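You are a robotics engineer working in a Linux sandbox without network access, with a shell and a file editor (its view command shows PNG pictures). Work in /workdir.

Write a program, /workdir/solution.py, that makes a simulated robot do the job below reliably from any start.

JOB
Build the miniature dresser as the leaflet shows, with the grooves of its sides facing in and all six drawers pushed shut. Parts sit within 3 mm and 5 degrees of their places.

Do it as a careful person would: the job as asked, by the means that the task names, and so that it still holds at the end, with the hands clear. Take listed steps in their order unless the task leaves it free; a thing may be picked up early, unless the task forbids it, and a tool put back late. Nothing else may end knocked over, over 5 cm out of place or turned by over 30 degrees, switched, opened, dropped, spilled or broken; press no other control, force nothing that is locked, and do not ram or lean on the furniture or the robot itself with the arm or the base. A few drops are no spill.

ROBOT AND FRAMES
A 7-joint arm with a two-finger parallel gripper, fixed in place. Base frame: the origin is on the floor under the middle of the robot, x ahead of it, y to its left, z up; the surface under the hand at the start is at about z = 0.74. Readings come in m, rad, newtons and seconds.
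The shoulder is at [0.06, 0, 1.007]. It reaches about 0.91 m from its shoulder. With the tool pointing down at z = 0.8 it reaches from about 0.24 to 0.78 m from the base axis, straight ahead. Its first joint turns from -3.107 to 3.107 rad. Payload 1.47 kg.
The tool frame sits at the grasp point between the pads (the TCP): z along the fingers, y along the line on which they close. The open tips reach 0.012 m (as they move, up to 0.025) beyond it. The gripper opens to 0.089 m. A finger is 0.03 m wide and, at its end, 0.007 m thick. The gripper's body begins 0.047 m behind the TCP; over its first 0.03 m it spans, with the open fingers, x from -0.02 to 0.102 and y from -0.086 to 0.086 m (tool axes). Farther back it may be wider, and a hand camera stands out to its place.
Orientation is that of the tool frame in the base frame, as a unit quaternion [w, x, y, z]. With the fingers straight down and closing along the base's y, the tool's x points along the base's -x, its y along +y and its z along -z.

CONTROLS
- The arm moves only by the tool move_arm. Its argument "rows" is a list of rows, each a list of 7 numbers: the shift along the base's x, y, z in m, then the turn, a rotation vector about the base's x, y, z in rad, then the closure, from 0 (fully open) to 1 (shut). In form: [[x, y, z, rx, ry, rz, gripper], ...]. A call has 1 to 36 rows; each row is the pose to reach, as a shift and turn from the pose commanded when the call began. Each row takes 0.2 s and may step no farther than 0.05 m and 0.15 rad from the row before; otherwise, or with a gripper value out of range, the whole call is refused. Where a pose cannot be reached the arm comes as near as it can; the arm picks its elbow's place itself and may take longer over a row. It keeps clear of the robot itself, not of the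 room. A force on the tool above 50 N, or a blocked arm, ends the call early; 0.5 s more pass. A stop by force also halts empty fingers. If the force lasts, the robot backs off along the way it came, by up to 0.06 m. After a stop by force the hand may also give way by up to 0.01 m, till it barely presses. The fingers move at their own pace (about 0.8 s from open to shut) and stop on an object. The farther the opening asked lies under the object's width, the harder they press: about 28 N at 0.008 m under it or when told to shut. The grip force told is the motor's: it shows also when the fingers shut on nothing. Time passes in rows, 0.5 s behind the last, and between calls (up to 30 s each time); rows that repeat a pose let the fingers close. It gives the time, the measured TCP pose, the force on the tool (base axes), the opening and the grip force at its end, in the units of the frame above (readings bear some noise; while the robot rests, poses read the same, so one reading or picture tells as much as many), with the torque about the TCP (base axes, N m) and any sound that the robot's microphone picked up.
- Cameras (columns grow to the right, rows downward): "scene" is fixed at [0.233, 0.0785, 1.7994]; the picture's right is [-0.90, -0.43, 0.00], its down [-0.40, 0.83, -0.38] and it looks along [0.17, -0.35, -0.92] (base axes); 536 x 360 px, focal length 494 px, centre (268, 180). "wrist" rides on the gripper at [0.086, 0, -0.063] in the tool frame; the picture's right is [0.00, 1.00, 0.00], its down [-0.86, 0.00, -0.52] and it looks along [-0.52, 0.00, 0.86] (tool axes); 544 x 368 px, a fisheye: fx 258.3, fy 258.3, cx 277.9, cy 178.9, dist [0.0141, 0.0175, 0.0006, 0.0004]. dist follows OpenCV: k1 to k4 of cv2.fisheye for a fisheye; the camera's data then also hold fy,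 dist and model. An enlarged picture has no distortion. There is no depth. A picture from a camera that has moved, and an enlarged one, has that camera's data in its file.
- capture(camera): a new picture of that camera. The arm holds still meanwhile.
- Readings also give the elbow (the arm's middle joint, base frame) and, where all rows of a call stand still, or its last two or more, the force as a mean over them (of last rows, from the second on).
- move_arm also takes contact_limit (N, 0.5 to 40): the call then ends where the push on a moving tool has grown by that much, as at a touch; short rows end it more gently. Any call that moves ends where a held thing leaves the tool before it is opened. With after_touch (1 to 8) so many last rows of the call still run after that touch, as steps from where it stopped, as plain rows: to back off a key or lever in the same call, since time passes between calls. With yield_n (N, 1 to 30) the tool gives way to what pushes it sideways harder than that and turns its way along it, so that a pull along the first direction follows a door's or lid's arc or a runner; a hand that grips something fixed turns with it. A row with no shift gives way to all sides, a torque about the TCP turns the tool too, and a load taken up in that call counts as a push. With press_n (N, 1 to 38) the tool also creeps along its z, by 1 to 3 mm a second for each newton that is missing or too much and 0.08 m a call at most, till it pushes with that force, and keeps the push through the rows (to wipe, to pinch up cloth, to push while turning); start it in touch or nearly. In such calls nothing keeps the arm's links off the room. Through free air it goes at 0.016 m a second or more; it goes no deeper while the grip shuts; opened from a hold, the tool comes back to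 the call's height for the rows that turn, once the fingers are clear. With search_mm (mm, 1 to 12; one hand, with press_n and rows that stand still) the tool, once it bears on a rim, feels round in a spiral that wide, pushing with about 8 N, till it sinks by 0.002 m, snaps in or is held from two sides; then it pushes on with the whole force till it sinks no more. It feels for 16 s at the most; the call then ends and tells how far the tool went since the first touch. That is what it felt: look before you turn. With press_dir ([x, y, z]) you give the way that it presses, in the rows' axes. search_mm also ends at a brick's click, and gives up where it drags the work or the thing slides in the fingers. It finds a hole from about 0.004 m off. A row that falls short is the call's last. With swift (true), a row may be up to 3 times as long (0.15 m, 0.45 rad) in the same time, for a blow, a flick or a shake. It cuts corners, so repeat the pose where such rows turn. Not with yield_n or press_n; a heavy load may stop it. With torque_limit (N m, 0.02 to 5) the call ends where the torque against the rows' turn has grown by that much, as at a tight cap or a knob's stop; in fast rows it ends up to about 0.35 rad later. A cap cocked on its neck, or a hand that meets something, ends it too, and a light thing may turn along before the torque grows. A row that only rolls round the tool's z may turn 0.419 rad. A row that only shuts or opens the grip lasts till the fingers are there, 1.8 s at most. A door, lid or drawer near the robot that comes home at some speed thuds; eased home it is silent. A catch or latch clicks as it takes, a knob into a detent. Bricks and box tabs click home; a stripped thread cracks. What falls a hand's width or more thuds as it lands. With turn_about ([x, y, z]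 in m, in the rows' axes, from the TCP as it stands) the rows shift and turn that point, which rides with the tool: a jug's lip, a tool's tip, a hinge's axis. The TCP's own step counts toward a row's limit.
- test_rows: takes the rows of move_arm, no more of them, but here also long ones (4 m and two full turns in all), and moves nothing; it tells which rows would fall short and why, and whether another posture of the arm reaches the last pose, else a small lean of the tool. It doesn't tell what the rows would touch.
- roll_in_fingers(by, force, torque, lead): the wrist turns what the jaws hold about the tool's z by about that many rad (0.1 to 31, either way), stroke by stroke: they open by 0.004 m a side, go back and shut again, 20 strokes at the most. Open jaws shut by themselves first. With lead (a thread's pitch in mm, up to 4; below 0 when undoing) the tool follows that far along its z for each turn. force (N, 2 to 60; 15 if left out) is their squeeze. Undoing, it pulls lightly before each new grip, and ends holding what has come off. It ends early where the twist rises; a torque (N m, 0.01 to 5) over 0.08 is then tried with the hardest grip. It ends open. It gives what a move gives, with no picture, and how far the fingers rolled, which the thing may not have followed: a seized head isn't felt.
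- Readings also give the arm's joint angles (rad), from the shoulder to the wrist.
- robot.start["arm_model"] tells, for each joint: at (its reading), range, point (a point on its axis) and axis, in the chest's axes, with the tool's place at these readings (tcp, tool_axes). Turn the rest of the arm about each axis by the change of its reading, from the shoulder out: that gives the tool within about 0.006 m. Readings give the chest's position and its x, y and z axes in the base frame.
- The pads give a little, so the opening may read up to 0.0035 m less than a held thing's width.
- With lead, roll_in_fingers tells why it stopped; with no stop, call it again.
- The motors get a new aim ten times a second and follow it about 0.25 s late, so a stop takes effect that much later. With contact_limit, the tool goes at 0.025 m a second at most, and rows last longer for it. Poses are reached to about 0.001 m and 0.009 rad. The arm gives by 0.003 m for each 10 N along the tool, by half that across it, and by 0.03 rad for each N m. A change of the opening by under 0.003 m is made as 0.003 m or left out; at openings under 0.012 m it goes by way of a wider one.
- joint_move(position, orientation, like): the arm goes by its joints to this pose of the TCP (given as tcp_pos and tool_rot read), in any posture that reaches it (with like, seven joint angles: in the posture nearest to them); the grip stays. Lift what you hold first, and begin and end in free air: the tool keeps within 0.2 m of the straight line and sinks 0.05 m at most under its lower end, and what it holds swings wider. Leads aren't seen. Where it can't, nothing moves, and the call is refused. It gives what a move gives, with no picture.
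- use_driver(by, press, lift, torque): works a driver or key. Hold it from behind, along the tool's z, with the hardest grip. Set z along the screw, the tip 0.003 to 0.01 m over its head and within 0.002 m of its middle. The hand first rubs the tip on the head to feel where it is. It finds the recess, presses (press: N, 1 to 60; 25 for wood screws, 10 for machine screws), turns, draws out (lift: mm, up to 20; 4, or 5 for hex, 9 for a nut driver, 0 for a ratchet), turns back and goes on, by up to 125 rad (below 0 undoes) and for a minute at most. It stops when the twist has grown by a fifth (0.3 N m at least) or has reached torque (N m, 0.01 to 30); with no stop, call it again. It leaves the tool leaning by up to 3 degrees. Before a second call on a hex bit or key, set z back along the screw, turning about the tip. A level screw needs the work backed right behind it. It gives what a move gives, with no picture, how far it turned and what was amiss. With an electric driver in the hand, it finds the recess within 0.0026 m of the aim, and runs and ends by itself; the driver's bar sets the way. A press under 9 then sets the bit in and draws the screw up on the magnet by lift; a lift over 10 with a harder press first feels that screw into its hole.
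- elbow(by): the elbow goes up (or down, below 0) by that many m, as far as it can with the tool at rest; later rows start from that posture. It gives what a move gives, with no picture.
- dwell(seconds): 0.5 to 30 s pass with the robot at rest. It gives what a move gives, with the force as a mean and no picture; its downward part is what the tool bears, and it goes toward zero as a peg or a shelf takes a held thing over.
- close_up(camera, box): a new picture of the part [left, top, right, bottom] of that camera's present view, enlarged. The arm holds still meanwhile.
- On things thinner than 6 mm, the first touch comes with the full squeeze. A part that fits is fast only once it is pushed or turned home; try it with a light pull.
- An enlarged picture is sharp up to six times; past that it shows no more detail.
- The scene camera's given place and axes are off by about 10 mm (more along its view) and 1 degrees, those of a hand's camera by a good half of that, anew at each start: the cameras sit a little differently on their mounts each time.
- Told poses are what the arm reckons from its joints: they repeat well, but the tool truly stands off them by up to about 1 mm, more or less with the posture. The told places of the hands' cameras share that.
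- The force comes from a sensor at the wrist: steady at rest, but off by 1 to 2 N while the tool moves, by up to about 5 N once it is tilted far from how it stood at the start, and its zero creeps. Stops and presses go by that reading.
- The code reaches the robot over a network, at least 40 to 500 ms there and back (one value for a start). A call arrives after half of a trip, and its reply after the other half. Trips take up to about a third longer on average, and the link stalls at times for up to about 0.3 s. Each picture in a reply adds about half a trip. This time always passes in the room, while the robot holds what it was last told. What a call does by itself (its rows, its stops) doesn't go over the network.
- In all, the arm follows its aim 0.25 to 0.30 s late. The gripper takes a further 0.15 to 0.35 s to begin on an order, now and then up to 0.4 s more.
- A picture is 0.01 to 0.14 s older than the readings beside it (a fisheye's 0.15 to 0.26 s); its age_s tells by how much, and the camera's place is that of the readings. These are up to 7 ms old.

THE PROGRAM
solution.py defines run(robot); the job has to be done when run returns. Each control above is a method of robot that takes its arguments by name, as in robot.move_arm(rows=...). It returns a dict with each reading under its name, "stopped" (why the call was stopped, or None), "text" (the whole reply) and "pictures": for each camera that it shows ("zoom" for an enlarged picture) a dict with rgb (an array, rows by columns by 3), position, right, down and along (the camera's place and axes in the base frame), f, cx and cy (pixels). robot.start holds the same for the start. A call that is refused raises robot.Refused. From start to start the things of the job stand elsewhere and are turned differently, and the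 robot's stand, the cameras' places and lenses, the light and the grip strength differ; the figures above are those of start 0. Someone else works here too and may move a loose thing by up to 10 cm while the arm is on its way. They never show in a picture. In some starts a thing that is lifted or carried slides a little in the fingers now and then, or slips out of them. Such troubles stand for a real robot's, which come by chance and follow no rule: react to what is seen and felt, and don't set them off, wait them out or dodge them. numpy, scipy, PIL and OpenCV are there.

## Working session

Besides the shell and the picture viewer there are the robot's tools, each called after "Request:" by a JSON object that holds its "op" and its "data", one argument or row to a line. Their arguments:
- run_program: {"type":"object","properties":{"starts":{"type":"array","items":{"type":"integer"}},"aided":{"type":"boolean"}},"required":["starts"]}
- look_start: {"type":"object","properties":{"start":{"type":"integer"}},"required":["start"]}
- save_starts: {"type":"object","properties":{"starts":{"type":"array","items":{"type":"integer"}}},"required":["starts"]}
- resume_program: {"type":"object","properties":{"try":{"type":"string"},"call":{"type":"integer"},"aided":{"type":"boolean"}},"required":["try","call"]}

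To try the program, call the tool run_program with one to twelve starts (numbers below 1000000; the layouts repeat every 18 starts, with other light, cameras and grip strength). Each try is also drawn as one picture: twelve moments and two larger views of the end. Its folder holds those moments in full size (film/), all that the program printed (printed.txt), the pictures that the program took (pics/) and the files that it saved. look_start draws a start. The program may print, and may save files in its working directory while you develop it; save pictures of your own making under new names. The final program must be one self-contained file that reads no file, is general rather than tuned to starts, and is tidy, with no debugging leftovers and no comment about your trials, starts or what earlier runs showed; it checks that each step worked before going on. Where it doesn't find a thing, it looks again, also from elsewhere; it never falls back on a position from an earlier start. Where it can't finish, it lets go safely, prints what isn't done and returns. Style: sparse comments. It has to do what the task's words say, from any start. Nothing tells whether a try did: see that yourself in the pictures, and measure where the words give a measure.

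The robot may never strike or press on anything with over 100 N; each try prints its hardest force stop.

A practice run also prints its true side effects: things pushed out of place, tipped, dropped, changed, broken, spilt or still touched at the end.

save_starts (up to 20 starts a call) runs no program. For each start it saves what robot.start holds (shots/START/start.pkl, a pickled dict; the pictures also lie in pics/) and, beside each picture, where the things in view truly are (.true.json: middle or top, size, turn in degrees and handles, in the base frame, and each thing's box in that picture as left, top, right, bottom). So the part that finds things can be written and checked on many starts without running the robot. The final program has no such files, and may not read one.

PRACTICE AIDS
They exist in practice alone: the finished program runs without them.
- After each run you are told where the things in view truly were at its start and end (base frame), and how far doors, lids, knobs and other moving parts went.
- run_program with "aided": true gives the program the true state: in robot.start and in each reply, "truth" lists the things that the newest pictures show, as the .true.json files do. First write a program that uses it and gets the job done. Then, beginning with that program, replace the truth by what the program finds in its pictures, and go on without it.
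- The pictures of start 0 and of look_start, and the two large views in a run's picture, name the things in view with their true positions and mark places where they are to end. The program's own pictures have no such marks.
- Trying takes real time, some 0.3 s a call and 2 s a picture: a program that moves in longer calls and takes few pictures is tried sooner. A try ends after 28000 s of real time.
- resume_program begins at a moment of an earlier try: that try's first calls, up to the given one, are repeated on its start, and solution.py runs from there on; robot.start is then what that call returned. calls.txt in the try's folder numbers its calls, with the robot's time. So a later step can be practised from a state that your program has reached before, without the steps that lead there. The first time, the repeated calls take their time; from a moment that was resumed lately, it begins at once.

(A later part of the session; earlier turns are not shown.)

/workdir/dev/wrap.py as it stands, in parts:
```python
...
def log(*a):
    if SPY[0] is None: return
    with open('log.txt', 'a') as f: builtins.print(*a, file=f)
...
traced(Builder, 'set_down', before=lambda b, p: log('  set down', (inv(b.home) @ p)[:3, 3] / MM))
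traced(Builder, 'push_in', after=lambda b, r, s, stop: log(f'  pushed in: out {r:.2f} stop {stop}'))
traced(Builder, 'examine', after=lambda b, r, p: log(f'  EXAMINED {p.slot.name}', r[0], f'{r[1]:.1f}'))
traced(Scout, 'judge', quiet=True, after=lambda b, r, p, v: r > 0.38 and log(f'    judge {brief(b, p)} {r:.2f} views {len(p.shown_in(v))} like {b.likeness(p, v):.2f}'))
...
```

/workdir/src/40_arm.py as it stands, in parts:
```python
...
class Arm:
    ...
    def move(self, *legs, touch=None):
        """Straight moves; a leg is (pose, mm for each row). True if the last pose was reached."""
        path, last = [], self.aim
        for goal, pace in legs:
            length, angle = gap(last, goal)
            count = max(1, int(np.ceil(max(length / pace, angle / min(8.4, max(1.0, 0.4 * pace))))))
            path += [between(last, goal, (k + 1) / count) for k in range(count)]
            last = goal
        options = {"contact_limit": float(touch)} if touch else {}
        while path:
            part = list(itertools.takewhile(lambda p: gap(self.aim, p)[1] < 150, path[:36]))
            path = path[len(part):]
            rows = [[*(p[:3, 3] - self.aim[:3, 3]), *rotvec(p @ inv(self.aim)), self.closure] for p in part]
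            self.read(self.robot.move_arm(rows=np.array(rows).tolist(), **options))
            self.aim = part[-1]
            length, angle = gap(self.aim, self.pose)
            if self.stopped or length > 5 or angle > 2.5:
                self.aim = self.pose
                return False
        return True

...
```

Request:
{"op": "run_program", "data": {
  "starts": [49,44,40,36,51,46],
  "aided": true
}}

```text
start 49: the program ran to its end; ended at 2656 s after 1384 calls; force stops 0; side effects: none; picture: runs/014_start49/film.png
truly, at the start (base frame, m): dresser side middle [0.415, 0.2, 0.805], turned -90.0 degrees; dresser divider middle [0.415, 0.265, 0.805], turned -90.0 degrees; dresser side middle [0.415, 0.33, 0.805], turned 90.0 degrees; dresser back middle [0.502, 0.32, 0.8], turned -90.0 degrees; dresser top middle [0.312, 0.225, 0.762], turned -90.0 degrees; gallery rail middle [0.33, 0.385, 0.763], turned -90.0 degrees; drawer shelf middle [0.31, -0.085, 0.76], turned -90.0 degrees; drawer shelf middle [0.31, -0.165, 0.76], turned -90.0 degrees; drawer shelf middle [0.31, -0.245, 0.76], turned -90.0 degrees; drawer shelf middle [0.31, -0.325, 0.76], turned -90.0 degrees; miniature drawer middle [0.509, -0.095, 0.762], turned 12.0 degrees; miniature drawer middle [0.486, -0.187, 0.762], turned 83.0 degrees; miniature drawer middle [0.511, -0.354, 0.762], turned -42.0 degrees; miniature drawer middle [0.272, -0.004, 0.762], turned 178.0 degrees; miniature drawer middle [0.411, -0.2, 0.762], turned -90.0 degrees; miniature drawer middle [0.383, -0.349, 0.762], turned 75.0 degrees
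truly, at the end (base frame, m): dresser side middle [0.503, 0.113, 0.813], turned -103.0 degrees; dresser divider middle [0.488, 0.054, 0.813], turned 77.0 degrees; dresser side middle [0.474, -0.005, 0.813], turned 77.0 degrees; dresser back middle [0.515, 0.048, 0.807], turned -103.0 degrees; dresser top middle [0.491, 0.053, 0.863], turned -103.0 degrees; gallery rail middle [0.33, 0.385, 0.763], turned -90.0 degrees; drawer shelf middle [0.482, 0.023, 0.83], turned 77.0 degrees; drawer shelf middle [0.496, 0.084, 0.798], turned 77.0 degrees; miniature drawer middle [0.492, 0.085, 0.813], turned -103.0 degrees; miniature drawer middle [0.492, 0.085, 0.782], turned -103.0 degrees; miniature drawer middle [0.429, 0.089, 0.762], turned -102.0 degrees; miniature drawer middle [0.477, 0.025, 0.782], turned -103.0 degrees; miniature drawer middle [0.478, 0.025, 0.813], turned -104.0 degrees
@232 back: the back doesn't go in
@577 upper left drawer: the drawer isn't where it was
@632 upper left drawer: the upper left drawer doesn't sit in its place
@772 upper left drawer: the upper left drawer isn't seen in its place
@881 make room upper left drawer
@881 upper left drawer: no drawer can be brought to its place
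@978 make room upper left drawer
@978 upper left drawer: no drawer can be brought to its place
@1052 make room upper left drawer
@1052 upper left drawer: no drawer can be brought to its place
@1139 make room upper left drawer
@1139 upper left drawer: no drawer can be brought to its place
@1213 make room upper left drawer
@1213 upper left drawer: no drawer can be brought to its place
@1287 make room upper left drawer
@1287 upper left drawer: no drawer can be brought to its place
@1384 make room upper left drawer
@1384 upper left drawer: no drawer can be brought to its place
@1384 Traceback (most recent call last):
  File "solution.py", line 1622, in run
    main(b)
    ~~~~^^^
  File "solution.py", line 1615, in main
    else: b.build()
          ~~~~~~~^^
  File "solution.py", line 1484, in build
    self.assemble()
    ~~~~~~~~~~~~~^^
  File "solution.py", line 1501, in assemble
    raise Trouble(f"the {slot.name} couldn't be fitted")
<run_path>.Trouble: the upper left drawer couldn't be fitted

@1384 filled 13 t 2655.0

start 44: the program ran to its end; ended at 457 s after 269 calls; force stops 0; side effects: mc back is still touched; picture: runs/014_start44/film.png
truly, at the start (base frame, m): dresser side middle [0.293, 0.576, 0.805], turned -45.0 degrees; dresser divider middle [0.247, 0.622, 0.805], turned -45.0 degrees; dresser side middle [0.202, 0.668, 0.805], turned 135.0 degrees; dresser back middle [0.27, 0.723, 0.8], turned -45.0 degrees; dresser top middle [0.203, 0.521, 0.762], turned -45.0 degrees; gallery rail middle [0.103, 0.647, 0.763], turned -45.0 degrees; drawer shelf middle [0.421, 0.301, 0.76], turned -45.0 degrees; drawer shelf middle [0.477, 0.244, 0.76], turned -45.0 degrees; drawer shelf middle [0.534, 0.187, 0.76], turned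 -45.0 degrees; drawer shelf middle [0.59, 0.131, 0.76], turned -45.0 degrees; miniature drawer middle [0.391, 0.646, 0.762], turned 139.0 degrees; miniature drawer middle [0.663, 0.374, 0.762], turned -39.0 degrees; miniature drawer middle [0.776, 0.251, 0.762], turned 43.0 degrees; miniature drawer middle [0.476, 0.374, 0.762], turned 154.0 degrees; miniature drawer middle [0.599, 0.291, 0.762], turned 51.0 degrees; miniature drawer middle [0.662, 0.221, 0.762], turned -9.0 degrees
truly, at the end (base frame, m): dresser side middle [0.477, 0.466, 0.813], turned 136.0 degrees; dresser divider middle [0.434, 0.509, 0.813], turned -44.0 degrees; dresser side middle [0.39, 0.552, 0.813], turned -44.0 degrees; dresser back middle [0.452, 0.529, 0.825], turned -45.0 degrees; dresser top middle [0.203, 0.521, 0.762], turned -45.0 degrees; gallery rail middle [0.103, 0.647, 0.763], turned -45.0 degrees; drawer shelf middle [0.421, 0.301, 0.76], turned -45.0 degrees; drawer shelf middle [0.477, 0.244, 0.76], turned -45.0 degrees; drawer shelf middle [0.534, 0.187, 0.76], turned -45.0 degrees; drawer shelf middle [0.59, 0.131, 0.76], turned -45.0 degrees; miniature drawer middle [0.391, 0.646, 0.762], turned 139.0 degrees; miniature drawer middle [0.663, 0.374, 0.762], turned -39.0 degrees; miniature drawer middle [0.776, 0.251, 0.762], turned 43.0 degrees; miniature drawer middle [0.476, 0.374, 0.762], turned 154.0 degrees; miniature drawer middle [0.599, 0.291, 0.762], turned 51.0 degrees; miniature drawer middle [0.662, 0.221, 0.762], turned -9.0 degrees
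@198 back: there is no free way
@269 back: the back doesn't go in
@269 back: the place is out of reach
@269 back: the place is out of reach
@269 back: the place is out of reach
@269 back: the place is out of reach
@269 back: the place is out of reach
@269 back: the place is out of reach
@269 back: the place is out of reach
@269 back: the place is out of reach
@269 Traceback (most recent call last):
  File "solution.py", line 1622, in run
    main(b)
    ~~~~^^^
  File "solution.py", line 1615, in main
    else: b.build()
          ~~~~~~~^^
  File "solution.py", line 1484, in build
    self.assemble()
    ~~~~~~~~~~~~~^^
  File "solution.py", line 1501, in assemble
    raise Trouble(f"the {slot.name} couldn't be fitted")
<run_path>.Trouble: the back couldn't be fitted

@269 filled 3 t 457.3

start 40: the program ran to its end; ended at 2305 s after 1267 calls; force stops 0; side effects: none; picture: runs/014_start40/film.png
truly, at the start (base frame, m): dresser side middle [0.415, 0.25, 0.805], turned -90.0 degrees; dresser divider middle [0.415, 0.315, 0.805], turned -90.0 degrees; dresser side middle [0.415, 0.38, 0.805], turned 90.0 degrees; dresser back middle [0.502, 0.37, 0.8], turned -90.0 degrees; dresser top middle [0.312, 0.275, 0.762], turned -90.0 degrees; gallery rail middle [0.33, 0.435, 0.763], turned -90.0 degrees; drawer shelf middle [0.31, -0.035, 0.76], turned -90.0 degrees; drawer shelf middle [0.31, -0.115, 0.76], turned -90.0 degrees; drawer shelf middle [0.31, -0.195, 0.76], turned -90.0 degrees; drawer shelf middle [0.31, -0.275, 0.76], turned -90.0 degrees; miniature drawer middle [0.413, -0.069, 0.762], turned -94.0 degrees; miniature drawer middle [0.551, -0.157, 0.762], turned 77.0 degrees; miniature drawer middle [0.551, -0.282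, 0.762], turned -85.0 degrees; miniature drawer middle [0.279, 0.081, 0.762], turned -161.0 degrees; miniature drawer middle [0.231, -0.038, 0.759], turned -35.0 degrees; miniature drawer middle [0.392, -0.25, 0.762], turned 175.0 degrees
truly, at the end (base frame, m): dresser side middle [0.469, 0.163, 0.813], turned -89.0 degrees; dresser divider middle [0.469, 0.102, 0.813], turned -90.0 degrees; dresser side middle [0.47, 0.041, 0.813], turned 91.0 degrees; dresser top middle [0.472, 0.102, 0.863], turned -90.0 degrees; gallery rail middle [0.33, 0.435, 0.763], turned -90.0 degrees; miniature drawer middle [0.465, 0.133, 0.845], turned -90.0 degrees; miniature drawer middle [0.464, 0.133, 0.782], turned -89.0 degrees; miniature drawer middle [0.466, 0.133, 0.813], turned -89.0 degrees; miniature drawer middle [0.464, 0.071, 0.813], turned -90.0 degrees; miniature drawer middle [0.465, 0.071, 0.845], turned -90.0 degrees; miniature drawer middle [0.465, 0.071, 0.782], turned -89.0 degrees
@555 make room upper right drawer
@600 upper right drawer: the upper right drawer doesn't sit in its place
@705 make room upper right drawer
@705 upper right drawer: no drawer can be brought to its place
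@786 make room upper right drawer
@786 upper right drawer: no drawer can be brought to its place
@864 make room upper right drawer
@864 upper right drawer: no drawer can be brought to its place
@942 make room upper right drawer
@942 upper right drawer: no drawer can be brought to its place
@1020 make room upper right drawer
@1020 upper right drawer: no drawer can be brought to its place
@1098 make room upper right drawer
@1098 upper right drawer: no drawer can be brought to its place
@1176 make room upper right drawer
@1176 upper right drawer: no drawer can be brought to its place
@1267 make room upper right drawer
@1267 upper right drawer: no drawer can be brought to its place
@1267 Traceback (most recent call last):
  File "solution.py", line 1622, in run
    main(b)
    ~~~~^^^
  File "solution.py", line 1615, in main
    else: b.build()
          ~~~~~~~^^
  File "solution.py", line 1484, in build
    self.assemble()
    ~~~~~~~~~~~~~^^
  File "solution.py", line 1501, in assemble
    raise Trouble(f"the {slot.name} couldn't be fitted")
<run_path>.Trouble: the upper right drawer couldn't be fitted

@1267 filled 14 t 2304.2

start 36: the program ran to its end; ended at 1269 s after 724 calls; force stops 0; side effects: none; picture: runs/014_start36/film.png
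truly, at the start (base frame, m): dresser side middle [0.506, -0.152, 0.805], turned -135.0 degrees; dresser divider middle [0.552, -0.106, 0.805], turned -135.0 degrees; dresser side middle [0.598, -0.06, 0.805], turned 45.0 degrees; dresser back middle [0.652, -0.129, 0.8], turned -135.0 degrees; dresser top middle [0.45, -0.062, 0.762], turned -135.0 degrees; gallery rail middle [0.576, 0.039, 0.763], turned -135.0 degrees; drawer shelf middle [0.23, -0.279, 0.76], turned -135.0 degrees; drawer shelf middle [0.173, -0.336, 0.76], turned -135.0 degrees; drawer shelf middle [0.117, -0.392, 0.76], turned -135.0 degrees; drawer shelf middle [0.06, -0.449, 0.76], turned -135.0 degrees; miniature drawer middle [0.336, -0.492, 0.762], turned -139.0 degrees; miniature drawer middle [0.061, -0.344, 0.76], turned 50.0 degrees; miniature drawer middle [0.2, -0.603, 0.762], turned 15.0 degrees; miniature drawer middle [0.545, -0.204, 0.762], turned 136.0 degrees; miniature drawer middle [0.231, -0.418, 0.762], turned -150.0 degrees; miniature drawer middle [0.094, -0.533, 0.762], turned -85.0 degrees
truly, at the end (base frame, m): dresser side middle [0.481, -0.254, 0.813], turned -134.0 degrees; dresser divider middle [0.439, -0.298, 0.813], turned 46.0 degrees; dresser side middle [0.396, -0.341, 0.813], turned 46.0 degrees; dresser top middle [0.44, -0.299, 0.863], turned -134.0 degrees; gallery rail middle [0.576, 0.039, 0.763], turned -135.0 degrees; miniature drawer middle [0.457, -0.272, 0.813], turned -133.0 degrees; miniature drawer middle [0.061, -0.344, 0.76], turned 49.0 degrees; miniature drawer middle [0.412, -0.315, 0.813], turned -135.0 degrees; miniature drawer middle [0.457, -0.271, 0.782], turned -134.0 degrees; miniature drawer middle [0.358, -0.354, 0.77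], turned 131.0 degrees; miniature drawer middle [0.413, -0.317, 0.782], turned -134.0 degrees; dresser board middle [0.392, -0.251, 0.75], turned -135.0 degrees; dresser plinth middle [0.441, -0.3, 0.759], turned -134.0 degrees
@365 bottom left drawer: the drawer isn't where it was
@385 bottom left drawer: the arm was stopped on its way (stopped in row 4: the held thing left the tool; the commanded pose is now the measured one)
@515 middle right drawer: the arm was stopped on its way (stopped in row 14: the held thing left the tool; the commanded pose is now the measured one)
@564 make room middle right drawer
@609 middle right drawer: the middle right drawer doesn't sit in its place
@696 make room middle right drawer
@704 make room middle right drawer
@712 make room middle right drawer
@720 make room middle right drawer
@724 Traceback (most recent call last):
  File "solution.py", line 1622, in run
    main(b)
    ~~~~^^^
  File "solution.py", line 1615, in main
    else: b.build()
          ~~~~~~~^^
  File "solution.py", line 1484, in build
    self.assemble()
    ~~~~~~~~~~~~~^^
  File "solution.py", line 1501, in assemble
    raise Trouble(f"the {slot.name} couldn't be fitted")
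<run_path>.Trouble: the middle right drawer couldn't be fitted

@724 filled 12 t 1268.8

start 51: the program ran to its end; ended at 1636 s after 973 calls; force stops 0; side effects: none; picture: runs/014_start51/film.png
truly, at the start (base frame, m): dresser side middle [0.329, 0.541, 0.805], turned -45.0 degrees; dresser divider middle [0.283, 0.587, 0.805], turned -45.0 degrees; dresser side middle [0.237, 0.633, 0.805], turned 135.0 degrees; dresser back middle [0.306, 0.687, 0.8], turned -45.0 degrees; dresser top middle [0.238, 0.486, 0.762], turned -45.0 degrees; gallery rail middle [0.138, 0.612, 0.763], turned -45.0 degrees; drawer shelf middle [0.456, 0.265, 0.76], turned -45.0 degrees; drawer shelf middle [0.513, 0.209, 0.76], turned -45.0 degrees; drawer shelf middle [0.569, 0.152, 0.76], turned -45.0 degrees; drawer shelf middle [0.626, 0.095, 0.76], turned -45.0 degrees; miniature drawer middle [0.628, 0.391, 0.762], turned 141.0 degrees; miniature drawer middle [0.512, 0.344, 0.762], turned -133.0 degrees; miniature drawer middle [0.775, 0.292, 0.762], turned -144.0 degrees; miniature drawer middle [0.321, 0.369, 0.762], turned -72.0 degrees; miniature drawer middle [0.602, 0.273, 0.762], turned -59.0 degrees; miniature drawer middle [0.737, 0.177, 0.762], turned 36.0 degrees
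truly, at the end (base frame, m): dresser side middle [0.528, 0.443, 0.813], turned 138.0 degrees; dresser divider middle [0.483, 0.484, 0.813], turned -42.0 degrees; dresser side middle [0.437, 0.525, 0.813], turned -42.0 degrees; dresser back middle [0.501, 0.504, 0.807], turned -42.0 degrees; dresser top middle [0.484, 0.485, 0.863], turned -42.0 degrees; gallery rail middle [0.138, 0.612, 0.763], turned -45.0 degrees; drawer shelf middle [0.461, 0.507, 0.83], turned 138.0 degrees; drawer shelf middle [0.508, 0.465, 0.83], turned 138.0 degrees; miniature drawer middle [0.406, 0.432, 0.762], turned -1.0 degrees; miniature drawer middle [0.452, 0.497, 0.813], turned -41.0 degrees; miniature drawer middle [0.49, 0.446, 0.813], turned -44.0 degrees; miniature drawer middle [0.452, 0.496, 0.782], turned -41.0 degrees; miniature drawer middle [0.499, 0.455, 0.782], turned -42.0 degrees; miniature drawer middle [0.413, 0.364, 0.762], turned -9.0 degrees; dresser board middle [0.428, 0.428, 0.75], turned -45.0 degrees; dresser plinth middle [0.484, 0.486, 0.759], turned -42.0 degrees
@436 make room middle left drawer
@483 make room middle right drawer
@528 make room upper left drawer
@535 upper left drawer: the drawer isn't where it was
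@576 upper left drawer: the upper left drawer doesn't sit in its place
@615 upper left drawer: the upper left drawer doesn't sit in its place
@625 make room upper left drawer
@673 make room upper right drawer
@673 upper right drawer: no drawer can be brought to its place
@708 make room upper right drawer
@708 upper right drawer: no drawer can be brought to its place
@741 make room upper right drawer
@741 upper right drawer: no drawer can be brought to its place
@774 make room upper right drawer
@774 upper right drawer: no drawer can be brought to its place
@807 make room upper right drawer
@807 upper right drawer: no drawer can be brought to its place
@840 make room upper right drawer
@840 upper right drawer: no drawer can be brought to its place
@874 make room upper right drawer
@874 upper right drawer: no drawer can be brought to its place
@907 make room upper right drawer
@907 upper right drawer: no drawer can be brought to its place
@940 make room upper right drawer
@940 upper right drawer: no drawer can be brought to its place
@973 make room upper right drawer
@973 upper right drawer: no drawer can be brought to its place
@973 Traceback (most recent call last):
  File "solution.py", line 1622, in run
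    main(b)
    ~~~~^^^
  File "solution.py", line 1615, in main
    else: b.build()
          ~~~~~~~^^
  File "solution.py", line 1484, in build
    self.assemble()
    ~~~~~~~~~~~~~^^
  File "solution.py", line 1501, in assemble
    raise Trouble(f"the {slot.name} couldn't be fitted")
<run_path>.Trouble: the upper right drawer couldn't be fitted

@973 filled 14 t 1635.5

start 46: the program ran to its end; ended at 2516 s after 1336 calls; force stops 0; side effects: none; picture: runs/014_start46/film.png
truly, at the start (base frame, m): dresser side middle [0.223, 0.506, 0.805], turned -45.0 degrees; dresser divider middle [0.177, 0.552, 0.805], turned -45.0 degrees; dresser side middle [0.131, 0.598, 0.805], turned 135.0 degrees; dresser back middle [0.2, 0.652, 0.8], turned -45.0 degrees; dresser top middle [0.132, 0.45, 0.762], turned -45.0 degrees; gallery rail middle [0.032, 0.576, 0.763], turned -45.0 degrees; drawer shelf middle [0.35, 0.23, 0.76], turned -45.0 degrees; drawer shelf middle [0.407, 0.173, 0.76], turned -45.0 degrees; drawer shelf middle [0.463, 0.117, 0.76], turned -45.0 degrees; drawer shelf middle [0.52, 0.06, 0.76], turned -45.0 degrees; miniature drawer middle [0.479, 0.369, 0.762], turned -77.0 degrees; miniature drawer middle [0.549, 0.239, 0.762], turned 73.0 degrees; miniature drawer middle [0.722, 0.232, 0.759], turned 130.0 degrees; miniature drawer middle [0.432, 0.25, 0.762], turned -37.0 degrees; miniature drawer middle [0.247, 0.239, 0.762], turned -65.0 degrees; miniature drawer middle [0.647, 0.174, 0.762], turned -165.0 degrees
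truly, at the end (base frame, m): dresser side middle [0.323, 0.48, 0.813], turned -45.0 degrees; dresser divider middle [0.366, 0.437, 0.813], turned 135.0 degrees; dresser side middle [0.409, 0.393, 0.813], turned 135.0 degrees; dresser top middle [0.368, 0.438, 0.863], turned -45.0 degrees; gallery rail middle [0.032, 0.576, 0.763], turned -45.0 degrees; miniature drawer middle [0.342, 0.457, 0.845], turned -45.0 degrees; miniature drawer middle [0.385, 0.412, 0.782], turned -45.0 degrees; miniature drawer middle [0.386, 0.413, 0.845], turned -45.0 degrees; miniature drawer middle [0.341, 0.456, 0.782], turned -45.0 degrees; miniature drawer middle [0.386, 0.412, 0.813], turned -45.0 degrees; miniature drawer middle [0.342, 0.456, 0.813], turned -45.0 degrees
@515 make room upper left drawer
@573 make room upper right drawer
@586 upper right drawer: the arm was stopped on its way (stopped in row 9: the held thing left the tool; the commanded pose is now the measured one)
@641 upper right drawer: the upper right drawer doesn't sit in its place
@722 make room upper right drawer
@722 upper right drawer: no drawer can be brought to its place
@810 make room upper right drawer
@810 upper right drawer: no drawer can be brought to its place
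@898 make room upper right drawer
@898 upper right drawer: no drawer can be brought to its place
@987 make room upper right drawer
@987 upper right drawer: no drawer can be brought to its place
@1072 make room upper right drawer
@1072 upper right drawer: no drawer can be brought to its place
@1160 make room upper right drawer
@1160 upper right drawer: no drawer can be brought to its place
@1248 make room upper right drawer
@1248 upper right drawer: no drawer can be brought to its place
@1336 make room upper right drawer
@1336 upper right drawer: no drawer can be brought to its place
@1336 Traceback (most recent call last):
  File "solution.py", line 1622, in run
    main(b)
    ~~~~^^^
  File "solution.py", line 1615, in main
    else: b.build()
          ~~~~~~~^^
  File "solution.py", line 1484, in build
    self.assemble()
    ~~~~~~~~~~~~~^^
  File "solution.py", line 1501, in assemble
    raise Trouble(f"the {slot.name} couldn't be fitted")
<run_path>.Trouble: the upper right drawer couldn't be fitted

@1336 filled 14 t 2515.9
```

```bash
cd /workdir
for s in 40 49 51 36 46 44; do echo "== $s"; grep -h "EXAMINED\|pushed in\|STOP\|^!!\|OFF\|TEXT" runs/014_start$s/log.txt | grep -v "make room\|no drawer can" | sed 's/ q=\[[^]]*\]//; s/; the commanded pose is now the measured one//; s/  */ /g; s/ pushed in: out/ out/; s/EXAMINED//; s/move_arm //' | cut -c1-170 | awk '{if ($1=="out") printf "%s |", $0; else print}' | head -32; done
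```

```text
== 40
 out -0.38 stop 0 |  left side [ 0.03 0.07 -0.61] 0.1
 out -0.47 stop 0 |  right side [ 0.19 0.16 -0.28] 0.3
 [172] rows=15 lim=7.0 t=317.5 p=[464.9 101.1 860.9] F=[ 0.1 -0.8 -0.1] w=48.0 STOP stopped in row 9: the force on the tool changed by as much as was asked; the commanded
 OFF [0.11 0.14 1.32] 0.2791243051242114
 out -0.05 stop 0 |  divider [ 0.21 -0.12 -0.45] 0.2
 OFF [-0.08 0.22 1.34] 0.5201257429105409
 OFF [-0.01 0.66 1.66] 0.5200103203789291
 out -0.88 stop 0 |  back [ 0.16 -0.08 -0.4 ] 0.6
 OFF [0.38 0.1 1.48] 0.13050774135880797
 out -0.13 stop 0 |  top [-0. -0.02 0.01] 0.1
 out 17.29 stop 17 |  lower left shelf [ 0.19 -0.38 0.05] 0.1
 out 16.38 stop 17 |  lower right shelf [ 0.25 -2.61 0.07] 0.2
  lower right shelf [-0.27 -0.5 0.01] 0.2
 out 17.95 stop 17 |  upper left shelf [-0.22 -1.12 -0.01] 0.2
 out 17.16 stop 17 |  upper right shelf [-0.09 -0.1 0.04] 0.1
 out 22.74 stop 23 |  bottom left drawer [-0.26 0.17 -0.11] 0.3
 out 23.19 stop 23 |  bottom right drawer [ 0.28 -1.06 0.28] 0.5
 out 23.36 stop 23 |  middle left drawer [-0.31 -1.6 0.51] 1.0
  middle left drawer [-0.04 0.51 0.18] 0.3
 out 23.07 stop 23 |  middle right drawer [-1.74 2.21 -0.36] 1.2
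 out 23.28 stop 23 |  upper left drawer [ 0.13 -0.97 -0.02] 0.3
 out 23.02 stop 23 |  upper right drawer [-1.05 3.89 -0.05] 0.6
!! upper right drawer: the upper right drawer doesn't sit in its place
 OFF [0.67 1.24 0.18] 0.20490480656626003
 OFF [ 1.12 -0.59 0.41] 0.2885156119899435
 OFF [0.79 0.64 0.85] 0.30784609055050777
 OFF [ 1.12 -1.09 -0.28] 0.2182840425582788
 OFF [ 1.17 -0.29 0.89] 0.2839333910419889
 OFF [-0.21 0.94 1.15] 0.2635729453734845
 OFF [ 0.52 -0.89 0.92] 0.2858480837832478
 OFF [-0.91 -1.16 0.35] 0.23580662854826814
 OFF [0.31 0.95 1.04] 0.0351714786009753
== 49
 OFF [ 1.09 -0.66 0.7 ] 0.1316072467597174
 OFF [-0.17 0.09 1.38] 0.10891683271683711
 out -0.53 stop 0 |  left side [ 0.14 0.1 -0.32] 0.4
 out -0.56 stop 0 |  right side [-0.13 -0.03 -0.68] 0.1
 out -0.45 stop 0 |  divider [-0.53 -0.01 -0.48] 0.2
 [193] rows=14 lim=7.0 t=385.0 p=[492. 17.9 865.6] F=[-0.6 0.5 -0.6] w=4.1 STOP stopped in row 11: the force on the tool changed by as much as was asked; the commanded po
 [206] rows=14 lim=7.0 t=401.7 p=[491.9 19.7 864.1] F=[-0.5 0. 0. ] w=4.1 STOP stopped in row 11: the force on the tool changed by as much as was asked; the commanded pos
 [216] rows=15 lim=7.0 t=415.8 p=[490.4 21.1 862.3] F=[ 0. -0.1 0.1] w=4.1 STOP stopped in row 14: the force on the tool changed by as much as was asked; the commanded po
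 [229] rows=14 lim=7.0 t=432.7 p=[490.7 21.5 863.9] F=[-0.2 0. 0.3] w=4.1 STOP stopped in row 11: the force on the tool changed by as much as was asked; the commanded pos
!! back: the back doesn't go in
 [235] rows=12 lim=4.0 t=445.2 p=[496.9 291.5 852.1] F=[-0.1 0.7 0.7] w=4.1 STOP stopped in row 12: the force on the tool changed by as much as was asked; the commanded p
 OFF [ 0.72 1.37 -0.2 ] 0.15809383776469568
 OFF [1.32 0.52 0.09] 0.15809383776470978
 OFF [ 0.62 -0.35 1.17] 0.3886772530437466
 out -0.51 stop 0 |  back [-0.01 0.02 0.43] 0.3
 OFF [0.31 0.73 1.4 ] 0.22088946482742894
 out -0.07 stop 0 |  top [-0.16 -0.17 -0.31] 0.3
 out 17.88 stop 17 |  lower left shelf [0.34 0.03 0.01] 0.3
 out 17.42 stop 17 |  lower right shelf [0.14 0.68 0.11] 0.3
 out 16.85 stop 17 |  upper left shelf [-0.11 -0.55 0.15] 0.2
 out 17.33 stop 17 |  upper right shelf [-0.15 -2.36 0.38] 0.2
  upper right shelf [-0.49 -0.33 0.09] 0.3
 out 23.25 stop 23 |  bottom left drawer [-0.05 1.54 -0.2 ] 0.5
 out 23.69 stop 23 |  bottom right drawer [-0.12 0.74 -0.35] 0.3
 out 22.77 stop 23 |  middle left drawer [-0.48 0.66 0.53] 0.5
 out 23.53 stop 23 |  middle right drawer [ 0.34 -0.37 0.41] 0.5
!! upper left drawer: the drawer isn't where it was
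 out 23.40 stop 23 |  upper left drawer [-0.1 -3.6 -0.67] 0.3
  upper left drawer [-0.07 -3.44 -0.59] 0.3
  upper left drawer [-0.04 -3.34 -0.51] 0.2
!! upper left drawer: the upper left drawer doesn't sit in its place
 OFF [ 0.66 -0.54 1.7 ] 0.2915807582620718
== 51
 OFF [-1.15 1.02 2.59] 0.46487796518778923
 OFF [0.05 0.42 1.27] 0.38744695380664684
 out -0.25 stop 0 |  left side [ 0.12 0.29 -0.82] 0.2
 out -0.81 stop 0 |  right side [-0.09 -0.02 -0.73] 0.1
 out 0.03 stop 0 |  divider [ 0.32 0.07 -0.66] 0.2
 OFF [0.69 0.29 1.12] 0.2620741489632253
 out -0.81 stop 0 |  back [ 0.15 0.17 -0.56] 0.5
 OFF [0.26 0.96 0.98] 0.3389190227062311
 OFF [-0.34 -0.14 -0.72] 0.7032045422047946
 out -0.05 stop 0 | OFF [-0.12 -1.16 -0.69] 0.4181431863597072
  top [ 0.03 -0.19 -0.06] 0.1
 out 17.05 stop 17 |  lower left shelf [ 0.14 -0.13 -0.06] 0.6
 out 17.38 stop 17 |  lower right shelf [-0.37 0.06 -0.03] 0.3
 out 17.57 stop 17 |  upper left shelf [ 0.05 -1.93 -0.11] 0.6
  upper left shelf [-0.55 -0.43 0.05] 0.4
 out 17.26 stop 17 |  upper right shelf [-0.31 0.49 -0.06] 0.3
 out 22.94 stop 23 |  bottom left drawer [-0.06 0.55 -0.2 ] 0.5
 out 23.29 stop 23 |  bottom right drawer [ 0.34 0.82 -0.18] 0.9
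 [451] rows=13 lim=4.0 t=800.6 p=[364.3 339.9 782.4] F=[0.5 0.5 0.1] w=51.2 STOP stopped in row 13: the force on the tool changed by as much as was asked; the commanded p
 out 23.51 stop 23 |  middle left drawer [-0.38 0.13 -0.33] 1.4
 OFF [ 0.3 -0.88 1.43] 0.37910962165674245
 OFF [-0. 0.62 -1.77] 0.29306908539326204
 [498] rows=13 lim=4.0 t=886.7 p=[386.7 341.1 788.1] F=[-0.3 0.9 0.1] w=4.4 STOP stopped in row 13: the force on the tool changed by as much as was asked; the commanded p
 OFF [-0.52 0.04 -1.28] 0.29120283166824507
 out 21.84 stop 23 |  middle right drawer [-0.47 0.86 -0.05] 1.4
!! upper left drawer: the drawer isn't where it was
 OFF [-0.85 1.59 -0.2 ] 0.2745021737600542
 out 24.15 stop 23 |  upper left drawer [0.2 4.27 0.15] 2.5
!! upper left drawer: the upper left drawer doesn't sit in its place
 OFF [-0.12 1.31 1.44] 0.13584292975202814
 OFF [-0.22 1.61 1.74] 0.5561263894272832
 out 22.33 stop 23 |  upper left drawer [0.11 4.58 0.17] 2.3
== 36
 OFF [-0.53 -1.05 -0.71] 0.1329607338673145
 out -0.23 stop 0 |  left side [ 0.1 0.09 -0.21] 0.3
 out -0.68 stop 0 |  right side [-0.09 -0.04 -0.42] 0.2
 out 0.03 stop 0 |  divider [-0.25 -0.14 -0.4 ] 0.1
 OFF [ 0.38 -0.25 2.22] 0.20155409776961833
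 out 0.75 stop 0 |  back [ 0.14 -0.01 -0.03] 0.6
 out -0.20 stop 0 |  top [-0.01 0.1 -0.12] 0.3
 out 17.23 stop 17 |  lower left shelf [-0.12 -0.81 -0.06] 0.3
 out 17.75 stop 17 | OFF [-0.1 1.54 0.32] 0.4478494228306144
  lower right shelf [-0.2 -1. 0.07] 0.3
 out 17.76 stop 17 |  upper left shelf [ 0.06 -0.76 0.15] 0.4
 out 28.27 stop 28 |  upper right shelf [-0.28 -1.07 0.33] 0.3
!! bottom left drawer: the drawer isn't where it was
 [385] rows=18 lim=None t=656.7 p=[ 574.1 -215.4 892.8] F=[ 0.5 -0.8 -0.9] w=41.5 STOP stopped in row 4: the held thing left the tool
!! bottom left drawer: the arm was stopped on its way (stopped in row 4: the held thing left the tool)
 out 23.17 stop 23 |  bottom left drawer [ 0.1 -4. 1.33] 1.5
  bottom left drawer [-0.24 -1.02 0.49] 0.4
 out 23.75 stop 23 |  bottom right drawer [ 0.28 -0.45 0.5 ] 0.2
 out 22.24 stop 23 |  middle left drawer [-0.09 -0.44 -0.55] 0.9
 [515] rows=20 lim=None t=901.0 p=[ 317.1 -306.5 929.4] F=[-0.6 -0.4 -0.7] w=41.5 STOP stopped in row 14: the held thing left the tool
!! middle right drawer: the arm was stopped on its way (stopped in row 14: the held thing left the tool)
 OFF [-0.35 -1.25 0.28] 0.34009654466501904
 OFF [-0.48 -0.4 1.2 ] 0.2697355902909036
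 out 23.25 stop 23 |  middle right drawer [0.31 3.7 0.25] 0.3
!! middle right drawer: the middle right drawer doesn't sit in its place
 OFF [0.22 0.96 0.87] 0.08597534288644348
 OFF [ 0.52 -0.83 0.95] 0.24888062432330138
!! Traceback (most recent call last):
!! filled 12 t 1268.8
== 46
 OFF [-1.25 0.54 -0.32] 0.39406359479181147
 OFF [ 1.29 0.15 -0.05] 0.292541278880403
 OFF [ 1.79 -0.3 0.53] 0.23440318213378192
 OFF [ 1.41 -0.14 -0.71] 0.2007596379314491
 [110] rows=15 lim=7.0 t=226.1 p=[321.7 478.3 861.9] F=[-0.2 -0.3 -0.4] w=48.1 STOP stopped in row 10: the force on the tool changed by as much as was asked; the commande
 out -0.61 stop 0 |  left side [ 0.19 -0.13 -0.19] 0.5
 [147] rows=15 lim=7.0 t=284.5 p=[407.4 391.8 859.5] F=[-0.3 -0.4 -0.3] w=48.1 STOP stopped in row 10: the force on the tool changed by as much as was asked; the commande
 out -0.59 stop 0 |  right side [ 0.2 0.21 -0.24] 0.2
 OFF [0.6 0.14 1.32] 0.18985406998736737
 out -0.22 stop 0 |  divider [ 0.11 0.12 -0.34] 0.3
 OFF [0.36 0.53 1.19] 0.4147625286650024
 OFF [0.87 0.07 1.86] 0.27847589981298354
 out 0.47 stop 0 |  back [-0.07 0.01 0.3 ] 0.1
 OFF [1.11 0.3 1.03] 0.13522026983926136
 OFF [-1.49 -0. -1.67] 0.2262877099724743
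 OFF [ 0.46 -0.24 1.46] 0.028068871092569933
 out -0.18 stop 0 |  top [-0.02 0.41 -0.01] 0.1
 out 16.16 stop 17 |  lower left shelf [ 0.47 0.46 -0.05] 0.2
 out 16.82 stop 17 |  lower right shelf [-0.42 -1.07 0.23] 0.2
 out 16.26 stop 17 |  upper left shelf [ 0.08 -0.61 0. ] 0.4
 out 16.21 stop 17 |  upper right shelf [0.37 0.08 0.05] 0.1
 out 22.92 stop 23 |  bottom left drawer [ 0.11 1.62 -0.67] 0.3
 out 22.52 stop 23 |  bottom right drawer [-0.18 1.06 -0.27] 0.5
 out 22.41 stop 23 |  middle left drawer [-0.21 2.1 -0.5 ] 0.4
 out 24.41 stop 23 |  middle right drawer [ 0.1 2.24 -0.59] 0.2
 [531] rows=12 lim=4.0 t=993.7 p=[444.1 283.2 779.8] F=[0. 0.4 0.4] w=50.7 STOP stopped in row 12: the force on the tool changed by as much as was asked; the commanded po
 out 23.44 stop 23 |  upper left drawer [-0.17 -2.79 0.81] 0.4
  upper left drawer [-0.45 -0.17 -0. ] 0.4
 [586] rows=10 lim=None t=1100.9 p=[511.6 307.4 813.1] F=[ 0. 0.4 -0.1] w=40.1 STOP stopped in row 9: the held thing left the tool
!! upper right drawer: the arm was stopped on its way (stopped in row 9: the held thing left the tool)
 OFF [ 0.64 -0.08 1.36] 0.2788515205044425
 out 22.74 stop 23 |  upper right drawer [-0.04 -3.69 -0.02] 0.1
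== 44
 OFF [-0.49 1.41 0.46] 0.26350871352299926
 OFF [-0.4 1.53 0.09] 0.2838338227087601
 out -0.25 stop 0 |  left side [-0.01 0.24 -0.29] 0.3
 out -0.60 stop 0 |  right side [ 0.29 0.09 -0.41] 0.2
 OFF [-0.03 0.11 1.47] 0.3476149633567215
 out -0.02 stop 0 |  divider [-0.36 -0.11 -0.36] 0.2
!! back: there is no free way
 [200] rows=12 lim=4.0 t=365.2 p=[292. 695.8 849.8] F=[-0.2 -0.3 0.5] w=4.0 STOP stopped in row 12: the force on the tool changed by as much as was asked; the commanded p
 [230] rows=14 lim=7.0 t=411.8 p=[475. 503.4 867.3] F=[ 0.4 -0.2 0.6] w=4.0 STOP stopped in row 9: the force on the tool changed by as much as was asked; the commanded po
 [237] rows=14 lim=7.0 t=420.5 p=[475.3 503.3 859.4] F=[ 0.6 -0.1 0.2] w=4.0 STOP stopped in row 14: the force on the tool changed by as much as was asked; the commanded 
 OFF [-1.3 -0.2 0.45] 0.6027382236993754
 [254] rows=15 lim=7.0 t=439.7 p=[473.7 505.6 859.4] F=[ 0.6 -1.4 1.7] w=4.0 STOP stopped in row 15: the force on the tool changed by as much as was asked; the commanded 
 OFF [-1.7 0.5 -0.83] 0.11453535175234347
 [265] rows=14 lim=7.0 t=453.2 p=[474.5 507.3 858.3] F=[ 0.8 -0.8 1.1] w=4.0 STOP stopped in row 14: the force on the tool changed by as much as was asked; the commanded 
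 OFF [-1.3 0.1 -0.79] 0.19185819590886802
!! back: the back doesn't go in
!! back: the place is out of reach
!! back: the place is out of reach
!! back: the place is out of reach
!! back: the place is out of reach
!! back: the place is out of reach
!! back: the place is out of reach
!! back: the place is out of reach
!! back: the place is out of reach
!! Traceback (most recent call last):
!! filled 3 t 457.3
```

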